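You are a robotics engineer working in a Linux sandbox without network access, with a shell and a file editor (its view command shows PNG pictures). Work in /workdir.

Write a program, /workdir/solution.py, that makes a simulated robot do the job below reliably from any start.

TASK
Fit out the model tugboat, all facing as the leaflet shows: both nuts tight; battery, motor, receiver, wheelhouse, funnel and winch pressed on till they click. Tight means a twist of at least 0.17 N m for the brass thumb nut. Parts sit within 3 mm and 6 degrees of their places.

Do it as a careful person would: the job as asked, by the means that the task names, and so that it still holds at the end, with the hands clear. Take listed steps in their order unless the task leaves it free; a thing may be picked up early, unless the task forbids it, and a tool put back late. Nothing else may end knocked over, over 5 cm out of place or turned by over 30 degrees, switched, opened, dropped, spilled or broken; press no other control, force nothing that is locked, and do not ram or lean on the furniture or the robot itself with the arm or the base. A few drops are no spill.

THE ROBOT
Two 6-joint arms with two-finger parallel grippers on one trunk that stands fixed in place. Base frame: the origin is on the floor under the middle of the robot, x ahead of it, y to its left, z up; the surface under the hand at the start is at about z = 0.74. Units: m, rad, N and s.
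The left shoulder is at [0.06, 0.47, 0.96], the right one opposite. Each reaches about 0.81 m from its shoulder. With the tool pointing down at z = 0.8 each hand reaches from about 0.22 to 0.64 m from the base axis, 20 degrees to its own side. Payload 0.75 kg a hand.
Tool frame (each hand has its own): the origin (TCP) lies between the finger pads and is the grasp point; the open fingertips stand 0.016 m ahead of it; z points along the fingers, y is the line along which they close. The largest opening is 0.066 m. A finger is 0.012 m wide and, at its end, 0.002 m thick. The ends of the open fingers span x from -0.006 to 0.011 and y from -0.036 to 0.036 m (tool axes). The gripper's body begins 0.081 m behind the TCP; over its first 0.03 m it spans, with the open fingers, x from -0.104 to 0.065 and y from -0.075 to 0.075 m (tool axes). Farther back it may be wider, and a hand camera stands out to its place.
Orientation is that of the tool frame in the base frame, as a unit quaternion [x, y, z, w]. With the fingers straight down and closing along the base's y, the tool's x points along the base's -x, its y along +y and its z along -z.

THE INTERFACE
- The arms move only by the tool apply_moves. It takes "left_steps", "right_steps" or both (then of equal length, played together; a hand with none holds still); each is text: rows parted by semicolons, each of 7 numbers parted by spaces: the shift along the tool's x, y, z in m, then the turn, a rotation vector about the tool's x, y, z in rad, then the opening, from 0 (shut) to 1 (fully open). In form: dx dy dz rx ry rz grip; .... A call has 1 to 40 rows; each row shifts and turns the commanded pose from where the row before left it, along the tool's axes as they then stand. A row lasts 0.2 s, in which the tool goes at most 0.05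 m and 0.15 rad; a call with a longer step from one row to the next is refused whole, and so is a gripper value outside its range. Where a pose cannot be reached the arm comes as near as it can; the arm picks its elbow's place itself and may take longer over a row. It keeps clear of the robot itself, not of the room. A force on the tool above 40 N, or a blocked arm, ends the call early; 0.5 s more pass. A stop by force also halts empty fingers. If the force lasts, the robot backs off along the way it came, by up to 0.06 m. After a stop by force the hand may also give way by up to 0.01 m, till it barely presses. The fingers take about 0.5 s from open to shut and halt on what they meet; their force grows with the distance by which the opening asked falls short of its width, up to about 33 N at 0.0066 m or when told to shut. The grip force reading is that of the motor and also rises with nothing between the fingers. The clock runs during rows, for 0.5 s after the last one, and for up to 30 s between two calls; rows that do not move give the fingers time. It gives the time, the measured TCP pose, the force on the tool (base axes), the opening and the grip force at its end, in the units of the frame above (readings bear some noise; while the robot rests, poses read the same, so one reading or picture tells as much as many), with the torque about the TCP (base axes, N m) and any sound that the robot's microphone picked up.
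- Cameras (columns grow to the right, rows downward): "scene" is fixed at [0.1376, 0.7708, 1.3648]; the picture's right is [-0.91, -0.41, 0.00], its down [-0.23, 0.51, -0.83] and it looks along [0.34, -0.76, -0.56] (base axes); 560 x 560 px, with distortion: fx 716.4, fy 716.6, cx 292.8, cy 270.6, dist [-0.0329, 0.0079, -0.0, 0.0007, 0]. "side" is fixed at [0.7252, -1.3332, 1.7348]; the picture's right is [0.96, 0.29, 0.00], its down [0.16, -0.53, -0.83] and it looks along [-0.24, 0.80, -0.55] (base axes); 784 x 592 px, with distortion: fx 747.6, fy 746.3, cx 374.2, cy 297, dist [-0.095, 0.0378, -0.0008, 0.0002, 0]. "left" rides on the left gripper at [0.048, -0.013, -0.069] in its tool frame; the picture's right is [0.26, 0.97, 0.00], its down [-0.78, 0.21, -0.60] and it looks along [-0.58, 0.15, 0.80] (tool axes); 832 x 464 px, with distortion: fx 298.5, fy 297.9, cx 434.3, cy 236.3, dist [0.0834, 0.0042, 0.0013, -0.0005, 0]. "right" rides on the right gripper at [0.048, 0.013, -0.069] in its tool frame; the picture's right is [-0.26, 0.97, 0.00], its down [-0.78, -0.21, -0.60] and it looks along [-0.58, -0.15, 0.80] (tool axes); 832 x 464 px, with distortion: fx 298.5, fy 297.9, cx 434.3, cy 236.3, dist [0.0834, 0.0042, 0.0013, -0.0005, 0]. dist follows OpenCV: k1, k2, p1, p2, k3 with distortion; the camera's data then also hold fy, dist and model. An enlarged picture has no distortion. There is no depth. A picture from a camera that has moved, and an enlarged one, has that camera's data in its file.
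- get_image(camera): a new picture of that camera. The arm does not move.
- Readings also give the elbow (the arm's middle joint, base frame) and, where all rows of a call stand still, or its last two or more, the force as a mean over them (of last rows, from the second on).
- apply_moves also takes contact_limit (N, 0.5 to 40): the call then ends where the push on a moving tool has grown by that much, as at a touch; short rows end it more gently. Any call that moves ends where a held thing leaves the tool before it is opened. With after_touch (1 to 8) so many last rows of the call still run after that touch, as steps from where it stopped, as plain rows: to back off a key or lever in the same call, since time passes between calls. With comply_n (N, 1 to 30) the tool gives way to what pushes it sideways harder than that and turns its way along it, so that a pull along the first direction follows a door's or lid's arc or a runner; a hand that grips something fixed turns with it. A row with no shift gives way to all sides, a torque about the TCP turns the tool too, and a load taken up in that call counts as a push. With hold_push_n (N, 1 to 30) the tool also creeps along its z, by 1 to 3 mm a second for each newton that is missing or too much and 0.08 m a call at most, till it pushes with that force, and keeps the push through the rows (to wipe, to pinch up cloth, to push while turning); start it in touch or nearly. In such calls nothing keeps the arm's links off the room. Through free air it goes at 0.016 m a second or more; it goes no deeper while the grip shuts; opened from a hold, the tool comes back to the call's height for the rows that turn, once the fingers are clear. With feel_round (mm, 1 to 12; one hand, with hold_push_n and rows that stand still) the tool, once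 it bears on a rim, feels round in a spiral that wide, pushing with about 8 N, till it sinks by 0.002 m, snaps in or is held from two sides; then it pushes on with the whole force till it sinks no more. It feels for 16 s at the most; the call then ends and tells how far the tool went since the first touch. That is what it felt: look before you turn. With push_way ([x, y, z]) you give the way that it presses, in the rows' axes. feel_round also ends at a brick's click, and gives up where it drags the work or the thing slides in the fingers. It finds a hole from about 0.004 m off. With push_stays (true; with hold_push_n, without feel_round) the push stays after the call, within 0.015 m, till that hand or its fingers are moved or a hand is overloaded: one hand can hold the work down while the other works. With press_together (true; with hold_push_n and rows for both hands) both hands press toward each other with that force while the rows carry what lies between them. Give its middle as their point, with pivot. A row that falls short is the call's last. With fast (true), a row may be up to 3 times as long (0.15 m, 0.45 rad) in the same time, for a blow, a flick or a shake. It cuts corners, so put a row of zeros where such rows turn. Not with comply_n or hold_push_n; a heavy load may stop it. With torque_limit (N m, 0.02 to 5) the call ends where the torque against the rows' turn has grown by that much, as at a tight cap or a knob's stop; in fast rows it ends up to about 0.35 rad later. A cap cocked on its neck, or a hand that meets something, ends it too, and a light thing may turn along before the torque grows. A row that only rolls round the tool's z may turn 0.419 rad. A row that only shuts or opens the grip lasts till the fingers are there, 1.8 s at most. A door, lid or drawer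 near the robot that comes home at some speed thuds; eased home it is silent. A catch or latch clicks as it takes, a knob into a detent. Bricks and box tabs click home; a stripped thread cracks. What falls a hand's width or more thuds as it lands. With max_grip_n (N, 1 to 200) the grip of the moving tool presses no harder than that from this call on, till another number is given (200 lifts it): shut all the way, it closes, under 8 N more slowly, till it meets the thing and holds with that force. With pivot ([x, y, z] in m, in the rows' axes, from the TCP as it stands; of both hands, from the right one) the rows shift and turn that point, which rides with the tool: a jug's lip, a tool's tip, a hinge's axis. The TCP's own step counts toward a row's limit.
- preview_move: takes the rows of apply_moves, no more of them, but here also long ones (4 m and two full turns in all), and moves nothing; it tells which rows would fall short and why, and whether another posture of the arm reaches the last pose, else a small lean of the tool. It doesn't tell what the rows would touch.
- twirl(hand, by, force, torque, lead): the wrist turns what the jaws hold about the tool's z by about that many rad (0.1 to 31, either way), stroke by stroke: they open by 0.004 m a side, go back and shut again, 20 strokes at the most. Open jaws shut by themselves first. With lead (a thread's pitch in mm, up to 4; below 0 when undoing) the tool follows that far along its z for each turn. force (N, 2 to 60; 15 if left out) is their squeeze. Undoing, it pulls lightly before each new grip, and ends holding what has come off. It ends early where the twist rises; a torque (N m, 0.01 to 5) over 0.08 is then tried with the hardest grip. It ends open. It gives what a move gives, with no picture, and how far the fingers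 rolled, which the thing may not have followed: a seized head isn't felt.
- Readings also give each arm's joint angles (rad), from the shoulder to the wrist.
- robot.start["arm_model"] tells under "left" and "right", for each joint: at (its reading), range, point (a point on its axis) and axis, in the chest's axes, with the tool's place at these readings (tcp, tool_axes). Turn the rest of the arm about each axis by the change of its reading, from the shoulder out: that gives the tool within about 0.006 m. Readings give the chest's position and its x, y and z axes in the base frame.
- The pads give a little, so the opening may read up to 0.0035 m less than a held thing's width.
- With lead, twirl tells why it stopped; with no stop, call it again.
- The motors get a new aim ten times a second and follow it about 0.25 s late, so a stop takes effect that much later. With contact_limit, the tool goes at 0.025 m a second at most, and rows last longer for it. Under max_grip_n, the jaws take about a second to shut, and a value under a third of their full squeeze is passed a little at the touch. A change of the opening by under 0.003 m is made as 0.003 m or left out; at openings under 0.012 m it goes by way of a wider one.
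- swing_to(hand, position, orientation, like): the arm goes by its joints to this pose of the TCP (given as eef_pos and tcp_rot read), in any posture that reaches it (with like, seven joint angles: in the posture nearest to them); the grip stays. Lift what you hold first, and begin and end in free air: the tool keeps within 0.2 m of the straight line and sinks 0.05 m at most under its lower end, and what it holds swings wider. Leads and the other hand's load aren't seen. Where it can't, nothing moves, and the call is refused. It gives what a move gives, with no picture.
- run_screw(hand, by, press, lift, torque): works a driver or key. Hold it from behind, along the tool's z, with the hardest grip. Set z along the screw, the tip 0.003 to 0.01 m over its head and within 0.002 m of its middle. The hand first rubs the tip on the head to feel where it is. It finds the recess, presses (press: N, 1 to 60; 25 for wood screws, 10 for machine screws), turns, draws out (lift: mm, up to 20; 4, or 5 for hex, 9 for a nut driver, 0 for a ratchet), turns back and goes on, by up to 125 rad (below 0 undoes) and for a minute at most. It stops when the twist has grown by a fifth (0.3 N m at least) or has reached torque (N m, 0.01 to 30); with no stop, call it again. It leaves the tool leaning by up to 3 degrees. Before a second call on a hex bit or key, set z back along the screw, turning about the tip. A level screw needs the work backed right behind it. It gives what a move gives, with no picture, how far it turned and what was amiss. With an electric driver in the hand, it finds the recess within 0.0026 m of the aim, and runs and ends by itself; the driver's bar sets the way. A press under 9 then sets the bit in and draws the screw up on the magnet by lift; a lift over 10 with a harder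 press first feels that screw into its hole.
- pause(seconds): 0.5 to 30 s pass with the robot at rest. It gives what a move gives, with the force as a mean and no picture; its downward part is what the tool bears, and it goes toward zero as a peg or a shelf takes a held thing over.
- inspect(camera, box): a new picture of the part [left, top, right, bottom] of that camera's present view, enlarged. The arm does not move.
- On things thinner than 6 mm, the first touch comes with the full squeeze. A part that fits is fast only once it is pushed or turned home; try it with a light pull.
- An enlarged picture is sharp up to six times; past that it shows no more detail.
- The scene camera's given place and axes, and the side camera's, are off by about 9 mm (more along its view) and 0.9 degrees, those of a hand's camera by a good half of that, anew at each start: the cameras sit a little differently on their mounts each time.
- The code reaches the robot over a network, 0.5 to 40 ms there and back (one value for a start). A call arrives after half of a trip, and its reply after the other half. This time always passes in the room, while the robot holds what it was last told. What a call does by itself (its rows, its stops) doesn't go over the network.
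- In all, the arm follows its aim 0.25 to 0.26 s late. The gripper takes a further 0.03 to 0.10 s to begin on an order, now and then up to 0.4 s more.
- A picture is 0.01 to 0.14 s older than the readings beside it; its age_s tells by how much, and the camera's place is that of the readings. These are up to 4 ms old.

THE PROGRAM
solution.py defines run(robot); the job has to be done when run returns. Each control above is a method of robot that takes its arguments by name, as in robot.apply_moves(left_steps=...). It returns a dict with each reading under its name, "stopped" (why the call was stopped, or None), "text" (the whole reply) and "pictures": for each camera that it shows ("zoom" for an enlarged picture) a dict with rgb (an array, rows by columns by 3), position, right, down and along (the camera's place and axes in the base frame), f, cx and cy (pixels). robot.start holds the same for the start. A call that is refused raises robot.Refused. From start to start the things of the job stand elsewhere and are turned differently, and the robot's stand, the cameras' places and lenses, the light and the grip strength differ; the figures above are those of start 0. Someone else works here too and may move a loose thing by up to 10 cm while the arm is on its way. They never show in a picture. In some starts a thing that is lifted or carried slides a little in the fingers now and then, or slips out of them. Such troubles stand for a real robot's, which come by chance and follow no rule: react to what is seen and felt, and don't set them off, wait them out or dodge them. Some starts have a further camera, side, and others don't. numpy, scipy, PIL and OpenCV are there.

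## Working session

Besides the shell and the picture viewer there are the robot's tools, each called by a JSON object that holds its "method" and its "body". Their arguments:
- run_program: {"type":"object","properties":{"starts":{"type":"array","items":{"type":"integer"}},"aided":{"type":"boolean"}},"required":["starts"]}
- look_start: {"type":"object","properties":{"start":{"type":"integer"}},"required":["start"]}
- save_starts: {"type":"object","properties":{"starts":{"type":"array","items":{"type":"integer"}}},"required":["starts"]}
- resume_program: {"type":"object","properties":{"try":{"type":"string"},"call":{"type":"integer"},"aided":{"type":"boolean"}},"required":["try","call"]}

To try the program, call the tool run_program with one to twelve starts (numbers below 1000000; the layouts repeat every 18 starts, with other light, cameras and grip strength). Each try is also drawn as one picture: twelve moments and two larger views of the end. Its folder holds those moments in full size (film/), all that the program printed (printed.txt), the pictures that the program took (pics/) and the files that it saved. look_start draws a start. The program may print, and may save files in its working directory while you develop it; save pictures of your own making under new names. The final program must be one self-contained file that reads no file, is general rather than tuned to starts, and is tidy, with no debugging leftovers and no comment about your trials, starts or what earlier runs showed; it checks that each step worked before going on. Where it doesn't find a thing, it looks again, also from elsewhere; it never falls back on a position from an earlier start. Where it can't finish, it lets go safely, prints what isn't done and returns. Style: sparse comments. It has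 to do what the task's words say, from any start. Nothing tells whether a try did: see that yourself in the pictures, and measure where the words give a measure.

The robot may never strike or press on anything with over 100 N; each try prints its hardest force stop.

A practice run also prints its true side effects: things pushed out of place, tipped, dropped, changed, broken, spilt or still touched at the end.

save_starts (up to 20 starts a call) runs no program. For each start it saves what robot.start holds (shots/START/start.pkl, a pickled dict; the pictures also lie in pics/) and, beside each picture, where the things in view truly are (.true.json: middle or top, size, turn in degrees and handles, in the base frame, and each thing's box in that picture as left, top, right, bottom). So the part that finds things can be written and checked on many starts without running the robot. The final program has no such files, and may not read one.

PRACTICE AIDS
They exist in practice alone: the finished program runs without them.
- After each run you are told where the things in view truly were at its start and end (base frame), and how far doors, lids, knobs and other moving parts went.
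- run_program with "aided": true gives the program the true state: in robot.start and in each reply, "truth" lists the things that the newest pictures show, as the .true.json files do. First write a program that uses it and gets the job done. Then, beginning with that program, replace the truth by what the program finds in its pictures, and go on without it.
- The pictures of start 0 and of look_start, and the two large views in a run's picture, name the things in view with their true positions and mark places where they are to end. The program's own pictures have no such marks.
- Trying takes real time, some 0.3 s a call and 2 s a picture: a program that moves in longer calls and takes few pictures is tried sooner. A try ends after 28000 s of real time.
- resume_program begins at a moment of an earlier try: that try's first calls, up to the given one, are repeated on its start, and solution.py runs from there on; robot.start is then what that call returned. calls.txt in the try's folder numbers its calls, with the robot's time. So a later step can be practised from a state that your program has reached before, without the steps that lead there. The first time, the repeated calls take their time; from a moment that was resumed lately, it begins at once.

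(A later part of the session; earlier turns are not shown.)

```bash
cd /workdir; cat src/a_math.py src/b_model.py
```

```text
import contextlib
import copy
import functools
import itertools

import cv2
import numpy as np
from scipy.spatial import ConvexHull
from scipy.spatial.transform import Rotation

MM = 1e-3
DEG = np.pi / 180
UP = np.array([0.0, 0.0, 1.0])


# ---------------------------------------------------------------- poses

def rot(v):
    return cv2.Rodrigues(np.asarray(v, float))[0]


def rotvec(R):
    return Rotation.from_matrix(R).as_rotvec()


def turn_onto(a, b):
    """The least turn that brings the direction a onto b."""
    axis = np.cross(a, b) + [0, 1e-12, 0]
    return rot(axis / norm(axis) * np.arctan2(norm(axis), np.dot(a, b)))


def pose(R=None, p=(0, 0, 0)):
    T = np.eye(4)
    if R is not None:
        T[:3, :3] = R
    T[:3, 3] = p
    return T


def shift(x, y, z):
    return pose(None, (x, y, z))


def flat(p, yaw=0.0):
    return pose(rot(UP * yaw), p)


def inv(T):
    return pose(T[:3, :3].T, -T[:3, :3].T @ T[:3, 3])


def apply(T, P):
    return np.asarray(P) @ T[:3, :3].T + T[:3, 3]


def nudge(T, d):
    return T @ pose(rot(d[3:]), d[:3])


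def gap(A, B):
    """The shift and turn, in A's axes, that lead from A to B."""
    D = inv(A) @ B
    return np.r_[D[:3, 3], rotvec(D[:3, :3])]


def skew(v):
    return np.array([[0, -v[2], v[1]], [v[2], 0, -v[0]], [-v[1], v[0], 0]])


def adjoint(T):
    """Carries a small motion given in T's axes over to the axes that T is given in."""
    R = T[:3, :3]
    return np.block([[R, skew(T[:3, 3]) @ R], [np.zeros((3, 3)), R]])


def yaw_of(T):
    return np.arctan2(T[1, 0] - T[0, 1], T[0, 0] + T[1, 1])


def wrap(a):
    return (a + np.pi) % (2 * np.pi) - np.pi


def norm(v):
    return np.linalg.norm(v, axis=-1)


def spread(*sigmas):
    """Covariance of a pose from three deviations in mm and three in degrees."""
    return np.diag(np.square(np.array(sigmas) * [MM, MM, MM, DEG, DEG, DEG]))



# ---------------------------------------------------------------- shapes

TABLE_GREY, DARK, BLACK, FLOOR = (135, 135, 140), (30, 30, 28), (48, 48, 52), (218, 216, 205)
FRAME, BRASS, STEEL, LEAD = (160, 160, 155), (195, 140, 25), (170, 165, 158), (122, 122, 126)
GREEN, CREAM, WHITE, WOOD = (88, 128, 98), (245, 232, 195), (232, 225, 208), (150, 100, 52)
RED, YELLOW, BLUE, ORANGE = (185, 42, 38), (222, 178, 28), (52, 84, 185), (200, 105, 45)
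ROPE, HULL_RED, LINING, DOOR = (205, 165, 105), (160, 58, 52), (235, 215, 175), (80, 45, 28)


def box(x0, x1, y0, y1, z0, z1, bevel=0.0):
    corners = np.array(list(itertools.product((x0, x1), (y0, y1), (z0, z1))), float)
    if not bevel:
        return corners
    inward = np.sign(corners.mean(0) - corners) * bevel
    return np.vstack([corners + inward * (1 - axis) for axis in np.eye(3)])


def circle(centre, r, axis=2, n=24):
    a = np.arange(n) * 2 * np.pi / n
    return np.roll(np.c_[r * np.cos(a), r * np.sin(a), 0 * a], axis + 1, 1) + centre


def lathe(centre, profile, axis=2, n=24):
    return np.vstack([circle(np.eye(3)[axis] * h + centre, r, axis, n) for r, h in profile])


def block(x0, x1, width, z0, z1, bevel):
    return np.vstack([box(x0, x1, -width, width, z0, z1 - bevel),
                      box(x0 + bevel, x1 - bevel, bevel - width, width - bevel, z1, z1)[::2]])


def roller(z, r, a, b, bevel, axis, n=24):
    return lathe((0, 0, z), [(r - bevel, a), (r, a + bevel), (r, b - bevel), (r - bevel, b)], axis, n)


def drum(r, z0, z1):
    return lathe((0, 0, 0), [(r, z0), (r, z1)], n=32)


def level(outline, z):
    return np.c_[outline, np.full(len(outline), z)]


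def paint(colour, *solids):
    return [(s, colour) for s in solids]


class Model:
    """Coloured convex solids and closed lines on them, given in mm. Blanks have no edges of their own."""

    skin = 0.0

    def __init__(self, solids=(), lines=(), blanks=()):
        self.painted, self.solids = solids, [points * MM for points, _ in (*solids, *blanks)]
        self.facets, tones, ends, faces = [], [], [], []
        count = 0
        for k, (points, colour) in enumerate((*solids, *blanks)):
            hull = ConvexHull(points * MM)
            eq = hull.equations
            self.facets.append(eq[np.unique(np.round(eq, 6), axis=0, return_index=True)[1]])
            tones.append(np.log(np.outer(0.72 + 0.28 * self.facets[-1][:, 2], colour) + 24))
            if k >= len(solids):
                continue
            for f, side in itertools.product(range(len(eq)), range(3)):
                g = hull.neighbors[f, side]
                if f < g and eq[f, :3] @ eq[g, :3] < 0.9995:
                    ends.append(np.delete(hull.simplices[f], side) + count)
                    faces.append((eq[f, :3], eq[g, :3]))
            count += len(points)
        for line in lines:
            n = len(line)
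            for i in range(n if n > 2 else 1):
                ends.append((count + i, count + (i + 1) % n))
                faces.append(np.zeros((2, 3)))
            count += n
        self.points = np.vstack([*(s for s, _ in solids), *lines, np.zeros((0, 3))]) * MM
        self.ends = np.array(ends, int).reshape(-1, 2)
        self.faces = np.array(faces).reshape(-1, 2, 3)
        self.smooth = (self.faces[:, 0] * self.faces[:, 1]).sum(1) > 0.8
        self.planes = np.vstack(self.facets).astype(np.float32)
        self.first = np.cumsum([0, *map(len, self.facets[:-1])])
        self.tones = np.vstack(tones)
        self.low = np.array([s.min(0) for s in self.solids])
        self.high = np.array([s.max(0) for s in self.solids])

    def moved(self, T):
        return Model([(apply(T, points * MM) / MM, colour) for points, colour in self.painted])

    def entry(self, eye, P, skin=0.0):
        """How far along the way from eye to each of P (1 at P) the model is met, and on which face."""
        if len(P) > 9000:
            return tuple(np.concatenate(a) for a in zip(*(self.entry(eye, part, skin) for part in np.array_split(P, 4))))
        best, face = np.full(len(P), np.inf), np.zeros(len(P), int)
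        way = P - eye
        with np.errstate(divide='ignore', invalid='ignore'):
            enter, leave = 0, np.inf
            for axis, step in enumerate((1 / way.T).astype(np.float32)):
                a = (self.low[:, axis, None] - skin - eye[axis]).astype(np.float32) * step
                b = (self.high[:, axis, None] + skin - eye[axis]).astype(np.float32) * step
                enter, leave = np.maximum(enter, np.minimum(a, b)), np.minimum(leave, np.maximum(a, b))
            near = enter <= leave
            for k in np.flatnonzero(near.any(1)):
                rays = np.flatnonzero(near[k])
                planes = self.facets[k]
                slope = way[rays] @ planes[:, :3].T
                t = (skin - planes[:, :3] @ eye - planes[:, 3]) / slope
                front = np.where(slope < 0, t, 0)
                enter = front.max(1)
                hit = (enter < np.where(slope >= 0, t, np.inf).min(1)) & (enter < best[rays])
                best[rays[hit]], face[rays[hit]] = enter[hit], self.first[k] + front[hit].argmax(1)
        return best, face

    def relief(self):
        """Level distances from the model and all that it overhangs, for each mm of height."""
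        corner = np.r_[self.low.min(0)[:2] - 25 * MM, 0]
        size = ((self.high.max(0) - corner) / MM).astype(int) + [26, 26, 2]
        P = corner + level(np.indices(size[:2]).reshape(2, -1).T, 0) * MM
        height = (200 * (1 - self.entry(UP * 200, P)[0])).reshape(size[:2])
        layers = [cv2.distanceTransform(np.uint8(height < z * MM), cv2.DIST_L2, 5) for z in range(size[2])]
        return corner, (np.minimum(np.dstack(layers), 25) - 0.5) * MM

    def room(self, P):
        corner, grid = self.relief
        cell = np.clip(np.round((P - corner) / MM).astype(int), 0, np.array(grid.shape) - 1)
        return grid[cell[..., 0], cell[..., 1], cell[..., 2]]


# ---------------------------------------------------------------- pictures

class View:
    def __init__(self, picture):
        self.rgb = np.ascontiguousarray(picture['rgb'])
        self.size = np.array(self.rgb.shape[1::-1])
        self.focal = np.array([picture['f'], picture.get('fy', picture['f'])])
        self.centre = np.array([picture['cx'], picture['cy']]) - 0.5
        self.dist = np.array(picture.get('dist', np.zeros(5)), float)
        axes = np.array([picture['right'], picture['down'], picture['along']]).T
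        self.given = pose(Rotation.from_matrix(axes).as_matrix(), picture['position'])

    def project(self, X):
        z = np.maximum(X[..., 2], 1e-3)
        x, y = np.clip(X[..., 0] / z, -3, 3), np.clip(X[..., 1] / z, -3, 3)
        k1, k2, p1, p2, k3 = self.dist
        r = x * x + y * y
        g = 1 + r * (k1 + r * (k2 + r * k3))
        uv = np.stack([x * g + 2 * p1 * x * y + p2 * (r + 2 * x * x),
                       y * g + 2 * p2 * x * y + p1 * (r + 2 * y * y)], -1)
        return uv * self.focal + self.centre

    def rays(self, uv):
        uv = (np.asarray(uv, float).reshape(-1, 1, 2) - self.centre) / self.focal
        xy = cv2.undistortPoints(uv, np.eye(3), self.dist)[:, 0]
        return np.c_[xy, np.ones(len(xy))]

    def inside(self, uv, border=3):
        return ((uv > border) & (uv < self.size - 1 - border)).all(-1)

    @functools.lru_cache(6)
    def blurred(self, sigma):
        return cv2.GaussianBlur(np.log(self.rgb.astype(np.float32) + 24), (0, 0), sigma)

    @functools.lru_cache(4)
    def field(self, sigma):
        """Edges as vectors of doubled angle, of length near 1 where they are distinct."""
        if sigma:
            return cv2.GaussianBlur(self.field(0), (0, 0), sigma) * max(1, sigma / 1.6)
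        gx = cv2.Sobel(self.blurred(1.2), cv2.CV_32F, 1, 0, scale=1 / 8)
        gy = cv2.Sobel(self.blurred(1.2), cv2.CV_32F, 0, 1, scale=1 / 8)
        xx, yy, xy = (gx * gx).sum(2), (gy * gy).sum(2), (gx * gy).sum(2)
        return np.dstack([xx - yy, 2 * xy]) / (xx + yy + 0.035 ** 2)[..., None]


def sample(image, uv):
    """Values of an image at points of any array shape."""
    flat_uv = uv.reshape(-1, 2).astype(np.float32)
    padded = np.resize(flat_uv, (len(flat_uv) // 512 + 1, 512, 2))
    out = cv2.remap(image, padded, None, cv2.INTER_LINEAR, borderMode=cv2.BORDER_REPLICATE)
    return out.reshape(-1, *image.shape[2:])[:len(flat_uv)].reshape(*uv.shape[:-1], *image.shape[2:])


def cast(things, X):
    """What the camera's rays through X meet first: depth as a share of X, tone, normal, index."""
    depth, index = np.full(len(X), np.inf), np.full(len(X), -1)
    tone, normal = np.tile(np.log(np.add(TABLE_GREY, 24)), (len(X), 1)), np.zeros((len(X), 3))
    for k, (model, T) in enumerate(things):
        back = inv(T)
        t, face = model.entry(back[:3, 3], apply(back, X), model.skin if k else 0)
        hit = t < depth
        depth[hit], index[hit], tone[hit] = t[hit], k, model.tones[face[hit]]
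        normal[hit] = model.planes[face[hit], :3] @ T[:3, :3].T
    return depth, tone, normal, index


class Outline:
    """Points along the edges of a model that a view shows, with the change of tone due across each.
    T is the model's pose in the camera's axes; others are further (model, pose) pairs in sight."""

    def __init__(self, model, view, T, others=(), pitch=6.0, border=3):
        self.view = view
        a, b = model.points[model.ends[:, 0]], model.points[model.ends[:, 1]]
        facing = np.einsum('efk,ek->ef', model.faces, inv(T)[:3, 3] - a) >= 0
        shown = np.where(model.smooth, facing[:, 0] != facing[:, 1], facing.any(1))
        length = norm(view.project(apply(T, a)) - view.project(apply(T, b)))
        total = np.cumsum(np.minimum(length, 3000) * shown / pitch)
        marks = np.arange(0.5, total[-1])
        self.edge = np.searchsorted(total, marks)
        self.t = (total[self.edge] - marks) / np.diff(total, prepend=0)[self.edge]
        self.P = b[self.edge] + (a - b)[self.edge] * self.t[:, None]
        self.along = ((b - a) / norm(b - a)[:, None])[self.edge]
        self.step = np.zeros_like(self.P)
        X = apply(T, self.P)
        self.keep(view.inside(view.project(X), border) & (X[:, 2] > 0.02))
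        X = apply(T, self.P)
        across = np.cross(self.along @ T[:3, :3].T, X)
        across *= (0.8 * X[:, 2] / view.focal[0] / (norm(across) + 1e-12))[:, None]
        depth, tone, normal, index = (v.reshape(2, len(X), *v.shape[1:]) for v in
                                      cast([(model, T), *others], np.vstack([X - across, X + across])))
        self.step = (tone[1] - tone[0]) * np.where((index < 0).any(0), 0.6, 1)[:, None]
        near = 1 - 3 / view.focal[0] - 0.3 * MM / X[:, 2]
        free = (depth.max(0) > near) & ((depth > near) | (index == 0)).all(0)
        seam = (norm(self.step) < 1e-3) & (norm(normal[0] - normal[1]) < 0.3) & (index[0] == index[1])
        self.keep(free & ~seam & (index == 0).any(0))

    def keep(self, which):
        self.edge, self.t, self.P = self.edge[which], self.t[which], self.P[which]
        self.along, self.step = self.along[which], self.step[which]

    def place(self, T):
        uv = self.view.project(apply(T, self.P))
        d = self.view.project(apply(T, self.P + self.along * 1e-4)) - uv
        d /= norm(d)[:, None] + 1e-12
        return uv, d[:, ::-1] * [1, -1]

    def slopes(self, T, uv, normal):
        """Pixels that each point moves across its edge for a shift along the model's axes."""
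        steps = self.view.project(apply(T, self.P[:, None] + np.eye(3) * 1e-5)) - uv[:, None]
        return np.einsum('nak,nk->na', steps, normal) / 1e-5

    def measure(self, uv, normal, reach):
        """Offsets and strengths of the edges found across each point."""
        step = max(1.0, reach / 12)
        s = np.arange(-np.ceil(reach / step) - 2, np.ceil(reach / step) + 3) * step
        tangent = normal[:, ::-1] * [1, -1]
        grid = (uv[:, None, None] + s[:, None, None] * normal[:, None, None]
                + np.array([-2.0, 0, 2.0])[:, None] * tangent[:, None, None])
        profile = sample(self.view.blurred(0.8 if step < 1.5 else 1.6), grid).mean(2)
        change = profile[:, 2:] - profile[:, :-2]
        g = norm(change) * self.view.inside(grid[:, 1:-1, 1], 1)
        due = norm(self.step)[:, None]
        agree = np.einsum('nsc,nc->ns', change, self.step) / (norm(change) * due + 1e-9)
        trust = 1 - np.minimum(due / 0.35, 0.95) * np.clip(0.6 - agree, 0, 1)
        left, mid, right = g[:, :-2], g[:, 1:-1], g[:, 2:]
        peak = (mid > left) & (mid >= right)
        offset = s[2:-2] + step * np.where(peak, (left - right) / (2 * (left + right - 2 * mid) - 1e-9), 0)
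        return offset, peak * trust[:, 1:-1] * mid ** 2 / (mid ** 2 + 0.09 ** 2)


def associate(offset, strength, moved, sigma):
    """Residual and weight of each point, from the likeliest of its edges."""
    r = offset - moved[:, None]
    likely = strength / (1 + (r / sigma) ** 2) ** 2
    best = likely.argmax(1)[:, None]
    return np.take_along_axis(r, best, 1)[:, 0], np.take_along_axis(likely, best, 1)[:, 0]


class Fit:
    def __init__(self, T, info, support, count):
        self.T, self.info, self.support, self.count = T, info, support, count


def fit(model, views, T, cov, others=(), reaches=(12, 6, 3), prior=None):
    """Settles a model on the edges in views taken from one place."""
    prior = T if prior is None else prior
    stiffness = np.linalg.inv(cov)
    info, support, count = np.zeros((6, 6)), 0.0, 0
    for reach in reaches:
        J, offset, strength = [], [], []
        for view in views:
            line = Outline(model, view, T, others)
            if len(line.P) < 4:
                continue
            uv, normal = line.place(T)
            g = line.slopes(T, uv, normal)
            J.append(np.c_[g, np.cross(line.P, g)])
            o, s = line.measure(uv, normal, reach)
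            offset.append(o)
            strength.append(s)
        if not J:
            return Fit(T, np.zeros((6, 6)), 0.0, 0)
        J, offset, strength = np.vstack(J), np.vstack(offset), np.vstack(strength)
        d, away = np.zeros(6), gap(prior, T)
        for sigma in np.geomspace(reach * 0.7, max(reach * 0.25, 0.9), 8):
            r, w = associate(offset, strength, J @ d, sigma)
            scale = 1 / (8 * max(sigma, 1.0) ** 2)
            info = scale * (J.T * w) @ J
            d += np.linalg.solve(info + stiffness, scale * (J.T * w) @ r - stiffness @ (away + d))
        T = nudge(T, d)
        support, count = associate(offset, strength, J @ d, 2.0)[1].mean(), len(J)
    return Fit(T, info, support, count)


def slide(model, view, T, radius, others=(), turns=(0,), scales=(1,), sigma=2.5, keep=3):
    """The best places for a model's outline as the camera swivels and rolls: (score, pose) pairs."""
    line = Outline(model, view, T, others, pitch=7.0, border=-radius / 2)
    if len(line.P) < 6:
        return []
    line.keep(np.unique(np.linspace(0, len(line.P) - 1, 260).astype(int)))
    middle = apply(T, line.P).mean(0)
    sight = middle / norm(middle)
    step = max(1, int(sigma))
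    ticks = np.arange(-(int(radius) // step), int(radius) // step + 1) * step
    pad = int(2 * radius) + 40
    field = cv2.copyMakeBorder(view.field(sigma), pad, pad, pad, pad, cv2.BORDER_CONSTANT)
    found = []
    for turn, scale in itertools.product(turns, scales):
        S = pose(rot(sight * turn), middle * (scale - 1)) @ T
        uv, n = line.place(S)
        doubled = np.c_[n[:, 0] ** 2 - n[:, 1] ** 2, 2 * n[:, 0] * n[:, 1]].astype(np.float32)
        corner = np.clip(np.round(uv).astype(int) + pad + ticks[0], 0, view.size + 2 * pad - 2 * ticks[-1] - 1)
        span = 2 * ticks[-1] + 1
        score = sum(field[v:v + span:step, u:u + span:step] @ w for (u, v), w in zip(corner, doubled)) / len(uv)
        peaks = np.argwhere(score >= cv2.dilate(score, np.ones((5, 5))))
        for i, j in peaks[np.argsort(-score[tuple(peaks.T)])[:keep]]:
            aim = view.rays(view.project(middle) + [ticks[j], ticks[i]])[0]
            found.append((score[i, j], pose(rot(np.cross(sight, aim / norm(aim)))) @ S))
    return sorted(found, key=lambda f: -f[0])[:keep]
```

```bash
cd /workdir; cat dev/full.py dev/harness.py dev/lib.py dev/ed.py build.py L.sh; cat src/f_boat.py
```

```text
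import sys; sys.path.insert(0,'/workdir/dev')
from harness import *
import resource
def run(robot):
    openlog(); job=Job(Proxy(robot)); job.prepare(); save(job,'found'); log('mem',resource.getrusage(0).ru_maxrss//1024)
    try: steps(job,KINDS)
    except Trouble as e: log('GAVE UP',e); print('GAVE UP',e)
    job.withdraw(); left=[k.name for k,_ in job.pending()]; log('undone',left,'t',round(time.time()-T0),'mem',resource.getrusage(0).ru_maxrss//1024); print('undone',left)
from lib import *
import lib,os,json,io
NAMES=dict(bar=BAR,pack=BATTERY,motor=MOTOR,servo=SERVO,receiver=RECEIVER,deck=DECK,nut=NUT,wheelhouse=WHEELHOUSE,funnel=FUNNEL,winch=WINCH,hull=HULL)
SHIFT={'hull':.0044,'deck':.0044,'motor':-.006}
def truth_things(k):
    out={}
    for f in glob.glob(f'/workdir/shots/{k%18}/pics/*.true.json'):
        for t in json.load(open(f))['things']: out[(t['name'],*t['centre'])]=t
    L=[]
    for t in out.values():
        n=t['name'].split()[-1]; T=flat((*t['centre'][:2],.74),t['yaw']*DEG)
        if 'crown' in t['name'] or n not in NAMES:
            s=np.array(t['size'])*500; L.append(Thing(Kind('other',Model(paint(WOOD,box(-s[0],s[0],-s[1],s[1],0,2*s[2]))),[],0,[]),T)); continue
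        L.append(Thing(NAMES[n],T@shift(SHIFT.get(n,0),0,0)))
    return L
def start_no(): return int(os.path.basename(os.getcwd()).split('start')[1].split('_')[0])
class Proxy:
    def __init__(s,robot,n=0): s.robot,s.n,s.start,s.Refused,s.rec=robot,n,robot.start,robot.Refused,[]
    def __getattr__(s,name):
        f=getattr(s.robot,name)
        def call(**k):
            try: s.n+=1; r=f(**k)
            except s.Refused as e: log('  REFUSED',name,e); raise
            extra=[l for l in r.get('text','').split('\n') if 'out of reach' in l or not l.startswith(('left','right','chest','clock','truth','stops so'))] if name not in('get_image','inspect') else []
            if r.get('stopped') or extra: log(f'  #{s.n}',name,{a:b for a,b in k.items() if 'steps' not in a and a not in('position','orientation','push_way')},'|',' '.join(extra)[:400])
            if name=='get_image' and 'truth' in r: s.truth=r['truth']
            return r
        return call
SHARED={f'{k.name}':k for k in NAMES.values()}; SHARED.update({f'm{k.name}':k.model for k in NAMES.values()})
def save(job,name):
    ids={id(v):k for k,v in SHARED.items()}; ids[id(job.robot)]='robot'
    class P(pickle.Pickler):
        def persistent_id(s,o): return ids.get(id(o))
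    for a in job.arms: a.reply={k:v for k,v in a.reply.items() if k!='pictures'}
    job.views=None
    with open(f'{name}.pkl','wb') as f: P(f).dump((job.robot.n,job))
    log('== checkpoint',name,'call',job.robot.n)
def load(path,robot=None):
    px=Proxy(robot) if robot else None
    class U(pickle.Unpickler):
        def persistent_load(s,k): return px if k=='robot' else SHARED[k]
    n,job=U(open(path,'rb')).load()
    if px: px.n=n
    for t in getattr(job,'things',None) or job[0].things:
        if not hasattr(t,'home'): t.home=t.T
    for a in getattr(job,'arms',None) or job[0].arms:
        if not hasattr(a.chain,'zero'): a.chain.limits[4,0]=.2; a.chain.moving=np.arange(7)!=2; a.chain.sense=np.ones(6) if a.side=='right' else np.array([-1,1,1,-1,1,-1.]); a.chain.zero=np.array([0,1.373,.197,0,0,0])
    return job
def openlog(): lib.LOGF[0]=open('log.txt','w')
def aid(job,k):
    L=truth_things(k); H=[t for t in L if t.kind is HULL][0]; off=shift(*(job.hull.T[:3,3]-H.T[:3,3]))
    for t in L:
        if t.kind not in(HULL,DECK): t.T=off@t.T; job.things.append(t)
def _vget(s): return {k:v for k,v in s.__dict__.items() if k not in('blurs','fields','tone','relative','clutter')}
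View.__getstate__=_vget
def _cp(job,name,thing,seat,arm):
    job.now=(thing,seat,arm); save(job,f'{name}_{job.robot.n}')
lib.CHECK[0]=_cp
def true_rel(job,kind):
    L=getattr(job.robot,'truth',[]); L=L['things'] if isinstance(L,dict) else L
    H=[t for t in L if t['name'].endswith('hull')]
    if not H: return
    H=flat((*H[0]['centre'][:2],.74),H[0]['yaw']*DEG)@shift(.0044,0,0)
    for t in L:
        n=t['name'].split()[-1]
        if NAMES.get(n) is kind and 'crown' not in t['name']:
            T=inv(H)@flat((*t['centre'][:2],t['foot_top_z'][0]),t['yaw']*DEG)@shift(SHIFT.get(n,0),0,0); s=min(kind.seats,key=lambda s:norm((s-T)[:3,3]))
            if norm((s-T)[:3,3])<.05: log('TRUE',kind.name,fm(gap(s,T))[[0,1,2,5]],'tilt',t['tilt'])
def steps(job,kinds):
    while job.pending() and job.pending()[0][0] in kinds:
        kind,k=job.pending()[0]
        log('=====',kind.name,'call',job.robot.n,'t',round(time.time()-T0)); job.fit(kind,k); true_rel(job,kind); save(job,f'done_{job.robot.n}')
T0=time.time()
def truth_now(job):
    L=getattr(job.robot,'truth',[]); return L['things'] if isinstance(L,dict) else L
def dump(name,obj,job):
    ids={id(v):k for k,v in SHARED.items()}; ids[id(job.robot)]='robot'
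    class P(pickle.Pickler):
        def persistent_id(s,o): return ids.get(id(o))
    for a in job.arms: a.reply={k:v for k,v in a.reply.items() if k!='pictures'}
    with open(f'{name}.pkl','wb') as f: P(f).dump((job.robot.n,obj))
def drop(job,thing,p,h,rng):
    """practice only: let a part fall from h over p"""
    pl=job.planner(thing); pass
    poses=shift(*p)@raised(YAWS,h+.03)
    arm,grasp,T=pl.to_table(poses,rng.random(12))
    if not job.approach(arm,thing,grasp): log('off')
    job.take(arm,thing,grasp,pl); job.lift(arm)
    tool=raised(T,-.03)@inv(arm.grip)
    for _ in range(30):
        S=pose(rot(np.r_[(lambda v:v/norm(v))(rng.normal(size=2))*rng.uniform(.65,.95),0])@tool[:3,:3],tool[:3,3])
        if arm.chain.allows(S) and pl.room(S[None],.05,apply(arm.grip,thing.kind.shell))[0]>.003: tool=S; break
    job.carry(arm,tool@arm.grip); thing.T=arm.T@arm.grip; arm.held=None; thing.fallen=True; arm.open(.066); job.robot.pause(seconds=2); arm.rise(.04)
import os; os.environ.setdefault("OPENBLAS_NUM_THREADS","1")
import glob,pickle,sys,time
for _f in sorted(glob.glob('/workdir/src/[a-y]*_*.py')): exec(compile(open(_f).read(),_f,'exec'),globals())
from plot import panel,grid
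def overlay(view,items,others=(),pitch=3,sc=1):
    im=cv2.resize(view.rgb[:,:,::-1].copy(),None,fx=sc,fy=sc,interpolation=cv2.INTER_CUBIC)
    for k,(m,T) in enumerate(items):
        if not len(m.ends): continue
        o=Outline(m,view,T,list(others)+[x for j,x in enumerate(items) if j!=k],pitch=pitch)
        for u in (o.place(T)[0]+0.5)*sc-0.5:
            cv2.circle(im,(int(u[0]*16),int(u[1]*16)),8,[(0,255,0),(255,0,255),(0,255,255),(255,255,0)][k%4],-1,cv2.LINE_AA,4)
    return im
def lab(im,t):
    cv2.putText(im,str(t),(5,15),0,0.5,(0,0,0),3); cv2.putText(im,str(t),(5,15),0,0.5,(0,255,255)); return im
def fm(d): return np.round(np.asarray(d)/[MM,MM,MM,DEG,DEG,DEG],2)
np.set_printoptions(suppress=True,linewidth=200)
def readT(r,h): return pose(Rotation.from_quat(r[h+'_tcp_rot']).as_matrix(),r[h+'_eef_pos'])
def param_fit(build,p0,shots,sig=None,reaches=(6,4,3,3,2,2),cov=None,fixed=(),quiet=False):
    """shots: dicts with views, T (model in camera), optional args, prior, cov, others."""
    p=dict(p0); keys=[k for k in p if k not in fixed]; sig=sig or {}
    def pts(p,a):
        b=build(p,*a); return np.vstack([*(x for x,_ in b[0]),*b[1]])*MM
    for it,reach in enumerate(reaches):
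        cache={}; data=[]
        for si,s in enumerate(shots):
            for v,a in zip(s['views'],s.get('args',[()]*99)):
                if a not in cache:
                    V=pts(p,a); cache[a]=Model(*build(p,*a)),np.stack([(pts({**p,k:p[k]+0.01},a)-V)/0.01 for k in keys],-1)
                m,dV=cache[a]
                o=Outline(m,v,s['T'],s.get('others',()),pitch=5)
                if len(o.P)<4: continue
                uv,n=o.place(s['T']); g=o.slopes(s['T'],uv,n)
                e=m.ends[o.edge]; dP=dV[e[:,1]]*(1-o.t)[:,None,None]+dV[e[:,0]]*o.t[:,None,None]
                data.append((si,np.c_[np.einsum('na,nak->nk',g,dP),g,np.cross(o.P,g)],*o.measure(uv,n,reach)))
        K=len(keys); N=K+6*len(shots); d=np.zeros(N)
        for sg in np.geomspace(reach*.7,max(reach*.25,.8),5):
            A=np.zeros((N,N)); b=np.zeros(N); sup=[]
            for si,J,of,st in data:
                ix=np.r_[:K,K+6*si:K+6*si+6]; r,w=associate(of,st,J@d[ix],sg); sup.append(w.mean()); shots[si]['support']=w.mean(); w=w/(8*sg*sg)
                A[np.ix_(ix,ix)]+=(J.T*w)@J; b[ix]+=(J.T*w)@r
            for i,k in enumerate(keys):
                A[i,i]+=1/sig.get(k,1.5)**2; b[i]-=(p[k]+d[i]-p0[k])/sig.get(k,1.5)**2
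            for si,s in enumerate(shots):
                ix=np.r_[K+6*si:K+6*si+6]; S=np.linalg.inv(s.get('cov',cov if cov is not None else spread(10,10,10,3,3,3))); A[np.ix_(ix,ix)]+=S
                b[ix]-=S@(d[ix]+(gap(s['prior'],s['T']) if 'prior' in s else 0))
            d+=np.linalg.solve(A,b)
        for i,k in enumerate(keys): p[k]+=d[i]
        for si,s in enumerate(shots): s['T']=nudge(s['T'],d[K+6*si:K+6*si+6])
    sd=np.sqrt(np.diag(np.linalg.inv(A)))
    if not quiet: print('support %.3f'%np.mean(sup),', '.join('%s=%.2f'%(k,p[k])+('(%.1f)'%sd[i] if sd[i]>.25 else '') for i,k in enumerate(keys)))
    return p
LOGF=[None]
def log(*a):
    t=' '.join(str(x) for x in a)
    if LOGF[0] is None: print(t)
    else: LOGF[0].write(t+'\n'); LOGF[0].flush()
def show(job,view,name,things=None,sc=1.5):
    if LOGF[0] is None: return
    back=inv(camera(view)); items=[(t.model,back@t.T) for t in (things or job.things) if t.kind.name!='other']
    cv2.imwrite(f'o{job.robot.n:03d}_{name}.jpg',overlay(view,items,own_fingers(view),sc=sc,pitch=4))
CHECK=[lambda *a:None]
def checkpoint(*a): CHECK[0](*a)
def sub(f,a,b):
    f='/workdir/src/'+f+'.py' if '/' not in f else f
    s=open(f).read(); assert s.count(a)==1,(f,s.count(a),a); open(f,'w').write(s.replace(a,b))
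def cut(f,a,b,new):
    f='/workdir/src/'+f+'.py' if '/' not in f else f
    s=open(f).read(); assert s.count(a)==1,(f,s.count(a),a); i=s.index(a); j=s.index(b,i+len(a)) if b else len(s); open(f,'w').write(s[:i]+new+s[j:])
import glob,re,sys
out=[]
for f in sorted(glob.glob('/workdir/src/*_*.py')):
    out+=[l for l in open(f).read().split('\n')[:-1] if not re.match(r'\s*(log|show|checkpoint)\(',l)]
text='\n'.join(out)+'\n'
open(sys.argv[1] if len(sys.argv)>1 else '/workdir/solution.py','w').write(text); compile(text,'s','exec'); print(len(out),'lines')
#!/bin/bash
# compact log: L.sh run [width] 
grep -hE "^(=====|plan|room|LOST|STUCK|GAVE|  REFUSED|TROUBLE|again|doubt|END)|#[0-9]+ " runs/$1/log.txt | grep -v "^ *\[" | sed -E -e 's/apply_moves //; s/the commanded pose.*//; s/ballast //; s/stopped in row/stop/; s/tool went since the first touch//; s/it sank and bears again, or is held from two sides/sank/' -e "s/\{'hold_push_n': ([0-9]*)\}/p\1/; s/\{'hold_push_n': 5, 'feel_round': 4\}/feel/; s/\{'torque_limit': ([0-9.]*)\}.*torque grew.*/tq\1/" -e 's/^plan [a-z ]* (left|right) w ([0-9]*) tilt (-?[0-9]*) skew (-?[0-9]*) cost ([0-9.]*) .*/\1 \2 t\3 s\4 c\5/; s/ s0 / /; s/left/L/; s/right/R/; s/: the force on the tool passed its limit at/ /; s/ \(the readings.*//; s/\| heard: //; s/ is not where it was//; s/\((L|R) hand\)//; s/call //; s/the fingers missed.*/missed/; s/=====//' | cut -c1-${2:-90} | awk '/^ [a-z ]* [0-9]+ t [0-9]+/{printf "\n"} {printf "%s | ", $0}' | tr -s ' '; echo


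# ---------------------------------------------------------------- the boat (mm, x toward the stern)

TABLE = 0.74
HALF_OUTLINE = np.array([(-168, 0), (-165.5, 6.3), (-158.3, 16.5), (-146.7, 27.7), (-132.9, 37.4), (-115.5, 45.9),
                         (-98.2, 51.4), (-75.3, 55.1), (-52.3, 56), (86.6, 56), (103, 54.6), (122.2, 48.9),
                         (137.1, 40.1), (148, 29.9), (156.6, 15.4), (159.2, 0)])
OUTLINE = np.vstack([HALF_OUTLINE, HALF_OUTLINE[-2:0:-1] * [1, -1]])
FLOOR_Z, RIM_Z, STUD_X, STUD_TOP, PLATE_Z, ROOF_Z = 38, 82, 125, 96, 3, 21


def inset(outline, d):
    t = np.roll(outline, -1, 0) - outline
    n = t[:, ::-1] * [1, -1] / norm(t)[:, None]
    m = n + np.roll(n, 1, 0)
    return outline + d * m / norm(m)[:, None]


def walls(*rings):
    return [np.vstack([level(ring[[k - 1, k]], z) for ring, z in rings]) for k in range(len(OUTLINE))]


def cradle(x, y, length, width, top, arm):
    out = []
    for s in (-1, 1):
        out.append(box(x + s * length, x + s * (length + 2.9), y - width - 2.9, y + width + 2.9, FLOOR_Z, top))
        out += [box(x + s * (length - arm), x + s * length, y + r * width, y + r * (width + 2.9), FLOOR_Z, top)
                for r in (-1, 1)]
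    return out


def key(x, length, width, foot, top, bevel=0.9):
    return np.vstack([box(x - length, x + length, -width, width, foot, top - bevel),
                      box(x - length + bevel, x + length - bevel, bevel - width, width - bevel, top, top)[::2]])


def peg(x, y, r, foot, top, bevel=0.9, n=24):
    return lathe((x, y, 0), [(r, foot), (r, top - bevel), (r - bevel, top)], n=n)


def hull_model():
    inner = inset(OUTLINE, 3.3)
    floor, bilge = inner * [0.95, 0.92], OUTLINE * [0.95, 0.92]
    under = inset(floor, -1)
    solids = paint(FRAME, *cradle(-37, 0, 28.5, 15.5, 41.8, 14.3), *cradle(95.1, 20, 12, 6.5, 45.7, 6))
    for s in (-1, 1):
        solids += paint(FRAME, *cradle(-28, s * 34, 22.5, 7.5, 42.8, 11.3))
        solids += paint(FLOOR, lathe((s * STUD_X, 0, 0), [(7, FLOOR_Z), (7, RIM_Z)]))
        solids += paint(STEEL, peg(s * STUD_X, 0, 3, RIM_Z, STUD_TOP, 1))
        solids += paint(BRASS, peg(-19, s * 6, 1.9, FLOOR_Z, 45.5, n=12))
    solids += paint(BLACK, key(-91, 2.85, 8.85, FLOOR_Z, 43.7), key(37, 8.85, 4.85, FLOOR_Z, 43.7))
    solids += paint(BRASS, np.vstack([circle((72.8, 0, 50.1), 2.7, 0, 12), circle((115.4, 0, 38.2), 2.7, 0, 12)]))
    solids += paint(WOOD, box(-133, 128, -58, 58, 0, 9.2))
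    blanks = paint(FLOOR, np.vstack([level(under, FLOOR_Z), level(floor, FLOOR_Z - 1)]))
    blanks += paint(HULL_RED, np.vstack([level(bilge, FLOOR_Z - 0.5), level(OUTLINE * [0.85, 0.6], 16)]))
    blanks += paint(BLACK, *walls((OUTLINE, RIM_Z), (inner, RIM_Z), (bilge, FLOOR_Z), (under, FLOOR_Z)))
    blanks += paint(LINING, *walls((inner, RIM_Z - 0.05), (floor, FLOOR_Z), (under, FLOOR_Z)))
    return Model(solids, [level(OUTLINE, RIM_Z), level(inner, RIM_Z), level(floor, FLOOR_Z)], blanks)


def deck_model():
    outer, inner = inset(OUTLINE, -0.4), inset(OUTLINE, 2.6)
    solids = paint(CREAM, box(-75, 69, -22, 22, PLATE_Z - 1, ROOF_Z), key(-51, 9.4, 6.3, ROOF_Z, 29, 0.2),
                   peg(3, 0, 4.3, ROOF_Z, 29, 0.2), key(49.3, 2.6, 7.6, ROOF_Z, 29, 0.2))
    for s in (-1, 1):
        solids += paint(DARK, *[lathe((x, 0, 14.4), [(2.7, s * 21), (2.7, s * 22.4)], 1, 12) for x in range(-58, 53, 22)])
        solids += paint(BLACK, lathe((s * STUD_X, 0, 0), [(3.25, PLATE_Z - 0.2), (3.25, PLATE_Z + 0.02)]))
    blanks = paint(GREEN, np.vstack([level(outer, 0), level(outer, PLATE_Z)]))
    blanks += paint(BLACK, *walls((outer, PLATE_Z), (inner, PLATE_Z), (outer, 8.8), (inner, 8.8)))
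    return Model(solids, [level(outer, 8.8), level(inner, 8.8), level(inner, PLATE_Z), level(outer, 0)], blanks)
```

```bash
cd /workdir; cat src/e_calib.py src/i_find.py; sed -n 1,60p src/c_gripper.py; grep -h "^locate \(hull\|deck\)" runs/043_start20/log.txt | head -40
```

```text
class Calibration:
    """Joint offsets, wrist play and camera mount of one arm: where its hand truly is."""

    PRIOR = np.r_[0.02, 0.01, 0.01, [0.045] * 3, [0.002] * 3, [5 * MM] * 3, [0.6 * DEG] * 3]

    def __init__(self, chain, mount):
        self.chain, self.nominal = chain, mount
        self.x = np.zeros(15)
        self.cov = np.diag(self.PRIOR ** 2)

    @property
    def mount(self):
        return nudge(self.nominal, self.x[9:])

    def lean(self, q):
        return np.tanh(self.chain.loads(q) / 0.03)

    def error(self, q):
        return self.x[:6] + np.r_[0, 0, 0, self.x[6:9] * self.lean(q)]

    def tool(self, q):
        return self.chain.tool(q + self.error(q))

    def reading_for(self, T):
        q = self.chain.angles(T)
        return q - self.error(q - self.x[:6])

    def slopes(self, q):
        """The camera's motion in its own axes for a change of each parameter."""
        J = adjoint(inv(self.mount)) @ self.chain.slopes(q + self.error(q))
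        return np.c_[J, J[:, 3:] * self.lean(q), np.eye(6)]


SHAKE = spread(0.3, 0.3, 0.3, 0.08, 0.08, 0.08)
PLANAR = [0, 1, 5]


class Sighting:
    """A fitted pose, in the camera's axes, of a thing on the table or (place None) of the fingers."""

    def __init__(self, calibration, q, place, found):
        self.calibration, self.q, self.place, self.T = calibration, q, place, found.T
        A = adjoint(inv(found.T))
        self.weight = np.linalg.solve(np.eye(6) + found.info @ A @ SHAKE @ A.T, found.info)


class Place:
    """Where a thing lay for as long as nothing touched it."""

    def __init__(self, T):
        self.T, self.cov = T, spread(60, 60, 2, 0.3, 0.3, 20)


def adjust(calibrations, sightings):
    """Fits the arms' calibrations and the things' places to all sightings together."""
    places = list(dict.fromkeys(s.place for s in sightings if s.place))
    at = {c: 15 * i + np.arange(15) for i, c in enumerate(calibrations)}
    at.update({p: 15 * len(calibrations) + 3 * i + np.arange(3) for i, p in enumerate(places)})
    n = 15 * len(calibrations) + 3 * len(places)
    for step in range(5):
        A, b = np.eye(n) * 1.0, np.zeros(n)
        for c in calibrations:
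            A[at[c], at[c]] = c.PRIOR ** -2
            b[at[c]] = -c.x / c.PRIOR ** 2
        for s in sightings:
            c = s.calibration
            if s.place:
                due = inv(c.tool(s.q) @ c.mount) @ s.place.T
                J = np.c_[-adjoint(inv(due)) @ c.slopes(s.q), np.eye(6)[:, PLANAR]]
                index = np.r_[at[c], at[s.place]]
            else:
                due = inv(c.mount)
                J, index = -adjoint(c.mount), at[c][9:]
            r = gap(due, s.T)
            s.misfit = r @ s.weight @ r
            W = s.weight / (1 + s.misfit / 16) if step > 1 else s.weight
            A[np.ix_(index, index)] += J.T @ W @ J
            b[index] += J.T @ W @ r
        cov = np.linalg.inv(A)
        d = cov @ b
        for c in calibrations:
            c.x, c.cov = c.x + d[at[c]], cov[np.ix_(at[c], at[c])]
        for p in places:
            p.T = p.T @ flat(np.r_[d[at[p]][:2], 0], d[at[p]][2])
            p.cov = spread(0, 0, 0.5, 0.05, 0.05, 0)
            p.cov[np.ix_(PLANAR, PLANAR)] = cov[np.ix_(at[p], at[p])]



# ---------------------------------------------------------------- finding things

def camera(view):
    calibration = view.arm.calibration
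    return calibration.tool(view.q) @ calibration.mount


def own_fingers(view):
    return [(fingers(round(view.width, 4)), inv(view.arm.calibration.mount))]


def doubt(view, T, cov):
    """Covariance, in its own axes, of the pose in which the view should show a thing at T."""
    calibration = view.arm.calibration
    J = adjoint(inv(T) @ camera(view))
    slopes = calibration.slopes(view.q)
    return J @ (slopes @ calibration.cov @ slopes.T + SHAKE) @ J.T + cov


def visible(view, P):
    """Where the view shows the points P, and which of them it shows clear of the fingers."""
    if not hasattr(view, 'hidden'):
        uv = np.stack(np.meshgrid(*(np.arange(0, n + 6, 6) for n in view.size)), -1)
        hit = cast(own_fingers(view), view.rays(uv))[3].reshape(uv.shape[:2]) >= 0
        view.hidden = cv2.dilate(hit.astype(np.float32), np.ones((3, 3)))
    X = apply(inv(camera(view)), P)
    uv = view.project(X)
    return uv, view.inside(uv) & (X[..., 2] > 0.02) & (sample(view.hidden, uv / 6) < 0.1)


def plan_grid(step):
    return np.stack(np.meshgrid(np.arange(0.12, 0.9, step), np.arange(-0.8, 0.8, step), TABLE, indexing='ij'), -1)[:, :, 0]


def flatten(view, P):
    """The view's tones at the points P of a level plane, and the weight that each deserves."""
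    uv, shown = visible(view, P)
    sight = camera(view)[:3, 3] - P
    steep = sight[..., 2] / norm(sight)
    return sample(view.blurred(0.8), uv), shown * (steep > 0.45) * steep ** 4


def greenness(tone, weight):
    green = tone @ np.array([-0.5, 1, -0.5], np.float32)
    return np.clip((green - np.median(green[weight > 0])) / 0.08 - 1, -0.3, 1)


def contrast(tone, weight):
    light = tone.mean(2)
    return np.clip(light - cv2.GaussianBlur(light, (0, 0), 4), -0.3, 0.3)


DECK_PATTERN = greenness, [(inset(OUTLINE, -15), -1), (OUTLINE, 1), (box(-75, 69, -22, 22, 0, 0)[[0, 2, 6, 4], :2], -1)]
HULL_PATTERN = contrast, [(inset(OUTLINE, -2), -1), (inset(OUTLINE, 4.3), 1), (inset(OUTLINE, 11), 0)]


def match(pattern, views, height, foot=0.0, keep=6):
    """Likely poses of a boat-shaped thing whose pattern lies at a height over its foot."""
    feature, shapes = pattern
    step, half = 3 * MM, 64
    P = plan_grid(step) + UP * (foot + height)
    total, weights = 0, 1e-3
    for view in views:
        tone, weight = flatten(view, P)
        if weight.any():
            total, weights = total + feature(tone, weight) * weight, weights + weight
    image = np.pad(np.broadcast_to(total / weights, P.shape[:2]).astype(np.float32), half)
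    found = []
    for yaw in np.arange(0, 360, 3) * DEG:
        template = np.zeros((2 * half + 1, 2 * half + 1), np.uint8) + 128
        for outline, value in shapes:
            corners = outline @ rot(UP * yaw)[:2, :2].T * MM / step + half
            cv2.fillPoly(template, [np.round(corners[:, ::-1] * 16).astype(np.int32)], 128 + 100 * value, cv2.LINE_AA, 4)
        score = cv2.matchTemplate(image, template.astype(np.float32) - 128, cv2.TM_CCORR)
        at = np.unravel_index(score.argmax(), score.shape)
        found.append((score[at], flat(P[at] - UP * height, yaw)))
    peaks = [f for i, f in enumerate(found) if f[0] >= max(found[i - 1][0], found[(i + 1) % len(found)][0])]
    return [T for _, T in sorted(peaks, key=lambda f: -f[0])[:keep]]


def settle(model, views, T, cov, others=()):
    """Fits a model near the pose T (camera's axes), searching as widely as the covariance calls for."""
    view = views[0]
    points = model.points[::len(model.points) // 40 + 1]
    sigmas = np.linalg.cholesky(cov + 1e-12 * np.eye(6)).T
    uv = view.project(apply(T, points))
    near = view.inside(uv, -50)
    if not near.any():
        return Fit(T, np.zeros((6, 6)), 0.0, 0)
    moves = np.array([view.project(apply(nudge(T, d), points[near])) - uv[near] for d in sigmas])
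    radius = 2.5 * np.sqrt((moves ** 2).sum((0, 2)).mean())
    starts = [T]
    if radius > 10:
        turn = np.sqrt(np.trace(cov[3:, 3:]))
        turns = np.arange(-int(min(2 * turn, 0.25) / 0.05), int(min(2 * turn, 0.25) / 0.05) + 1) * 0.05
        starts += [S for _, S in slide(model, view, T, min(radius, 90), others, turns, sigma=2.5 if radius < 30 else 4)]
    reaches = (6, 4, 3) if radius < 6 else (10, 6, 3) if radius < 30 else (20, 12, 6, 3)
    fits = [fit(model, views, S, cov * 4, others, reaches, prior=T) for S in starts]
    stiffness = np.linalg.inv(cov * 4)
    return max(fits, key=lambda f: f.support * np.sqrt(f.count) / (1 + gap(T, f.T) @ stiffness @ gap(T, f.T) / 40))


def find_fingers(views):
    """Fits the fingers to the mean of one hand's views, in which all else blurs away."""
    view = copy.copy(views[0])
    view.rgb = np.uint8(np.mean([v.rgb for v in views], 0))
    model, mount = fingers(round(view.width, 4)), view.arm.calibration.nominal
    cov = adjoint(mount) @ spread(7, 7, 7, 0.8, 0.8, 0.8) @ adjoint(mount).T
    starts = [S for d in itertools.product((-5, 5), (-5, 5), (-13, -5, 3, 11))
              for _, S in slide(model, view, inv(mount @ shift(*np.multiply(d, MM))), 60, sigma=4, keep=1)]
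    return max((fit(model, [view], pose(mount[:3, :3].T, S[:3, 3]), cov, (), (20, 12, 6, 3, 3), inv(mount)) for S in starts),
               key=lambda found: found.support)



# ---------------------------------------------------------------- the gripper (tool axes, mm)

TIP = np.array([2.5, 0.0, 16.0]) * MM


def finger_section(z):
    d = 16 - z
    return np.array([(x, y, z) for x in (-2.53 - 0.3562 * d, 7.53 + 0.1942 * d)
                     for y in (0.098 * d, min(1.8 + 0.454 * d, 26))])


def finger_solids(width):
    one = [np.vstack([finger_section(16), finger_section(-34)]),
           np.vstack([finger_section(-34), finger_section(-46)]),
           np.vstack([finger_section(-46), box(-28, 24, 6, 26, -76, -56)]),
           lathe((17.5, 0, -54), [(11, 6), (11, 26)], axis=1, n=12)]
    return [(s + [0, width / MM / 2, 0]) * [1, side, 1] for side in (1, -1) for s in one]


@functools.lru_cache(32)
def fingers(width):
    """The fingers as the hand's camera sees them."""
    solids = finger_solids(width)
    lines = [wedge[[i, j]] for wedge in solids[::4] for i, j in ((0, 4), (2, 6), (3, 7), (0, 2), (2, 3))]
    model = Model(lines=lines, blanks=paint(DARK, *solids))
    model.skin = 0.5 * MM
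    return model


def surface(solid, spacing):
    points = []
    for a, b, c in solid[ConvexHull(solid).simplices]:
        n = int(max(norm(a - b), norm(a - c), norm(b - c)) / spacing) + 1
        points += [a + ((b - a) * i + (c - a) * j) / n for i in range(n + 1) for j in range(n + 1 - i)]
    points = np.vstack([solid, points])
    return points[np.unique(np.round(points / spacing), axis=0, return_index=True)[1]]


FINGER_POINTS = np.vstack([surface(s, 5 if k == 0 else 10) for k, s in enumerate(finger_solids(0)[:4])]) * MM
BODY_POINTS = np.vstack([surface(s, 18) for s in (box(-22, 22, -75, 75, -104, -81), box(40, 70, -28, 28, -104, -58),
                                                  box(-115, 60, -35, 35, -140, -100), drum(35, -235, -140))]) * MM


PAD_POINTS = np.array([(x, 0, z) for z in np.arange(16, -40, -2.0)
                       for x in np.linspace(*finger_section(z)[[0, 2], 0] + [-1.5, 1.5], 9)]) * MM


def span(model, T):
    """The opening at which the fingers of a tool at T meet a model."""
    slant = 0.098 * (TIP[2] - PAD_POINTS[:, 2])
    return sum((100 * (1 - model.entry(apply(T, (0, side * 100, 0)), apply(T, PAD_POINTS))[0]) - slant).max() for side in (1, -1))


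def hand_points(width):
    one = FINGER_POINTS + [0, width / 2, 0]
    return np.vstack([one, one * [1, -1, 1], BODY_POINTS])

locate deck 0.38 732 [ -2.36 -10.1    0.4   -0.01  -0.21   0.02]
locate hull 0.76 931 [-0.19 -0.16  0.22  0.15 -0.   -0.03]
locate hull 0.78 829 [-0.33 -2.12  0.32  0.22 -0.1   0.99]
locate deck 0.44 593 [ 6.17 -0.09  0.17  0.21 -0.18 -0.09]
locate deck 0.44 603 [ 0.44  0.34  0.3   0.14 -0.1  -0.1 ]
locate hull 0.78 931 [-0.04 -0.15  0.22  0.16 -0.05  0.07]
locate hull 0.79 824 [-0.46 -1.67  0.27  0.29 -0.15  0.7 ]
locate hull 0.69 758 [ 0.8   0.51  0.38  0.08 -0.08  0.16]
locate hull 0.69 755 [-0.25 -0.17  0.36 -0.01 -0.02 -0.05]
locate hull 0.75 704 [ 0.17  0.14  0.38  0.02 -0.07 -0.04]
locate hull 0.71 919 [-0.22  0.07  0.03  0.06 -0.01  0.03]
locate hull 0.69 959 [-0.07 -0.05 -0.13  0.15 -0.11 -0.05]
locate hull 0.7 985 [-0.25 -0.29 -0.04  0.   -0.04 -0.02]
locate hull 0.67 909 [-0.14 -0.71  0.    0.36  0.17 -0.07]
locate hull 0.61 811 [ 0.44 -0.32 -0.11  0.35  0.11  0.04]
locate hull 0.71 519 [-0.21 -0.72 -0.08 -0.05  0.15  0.47]
locate hull 0.57 867 [ 0.32 -0.26 -0.13 -0.14  0.05 -0.05]
locate hull 0.69 681 [-0.66  0.42 -0.67 -0.06 -0.03 -0.12]
locate hull 0.58 584 [ 0.09 -0.05 -0.22  0.08  0.05  0.04]
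locate hull 0.69 653 [-0.03 -0.19 -0.18 -0.01  0.04 -0.01]
locate hull 0.82 422 [-0.57  0.26  0.23 -0.03  0.04 -0.03]
locate hull 0.54 445 [-0.01 -0.35  0.37  0.05 -0.07 -0.03]
locate hull 0.78 631 [ 0.36  0.03 -0.05 -0.05 -0.13  0.01]
locate deck 0.42 652 [ 0.26  1.25  0.6   0.04 -0.21 -0.44]
locate deck 0.24 637 [ 0.67  0.11 -0.82 -0.03 -0.02  0.4 ]
locate deck 0.41 606 [-0.44  1.48  1.3   3.78 -2.72  0.94]
locate deck 0.34 658 [ 6.18  2.4   0.37 -0.02  0.04  2.21]
```

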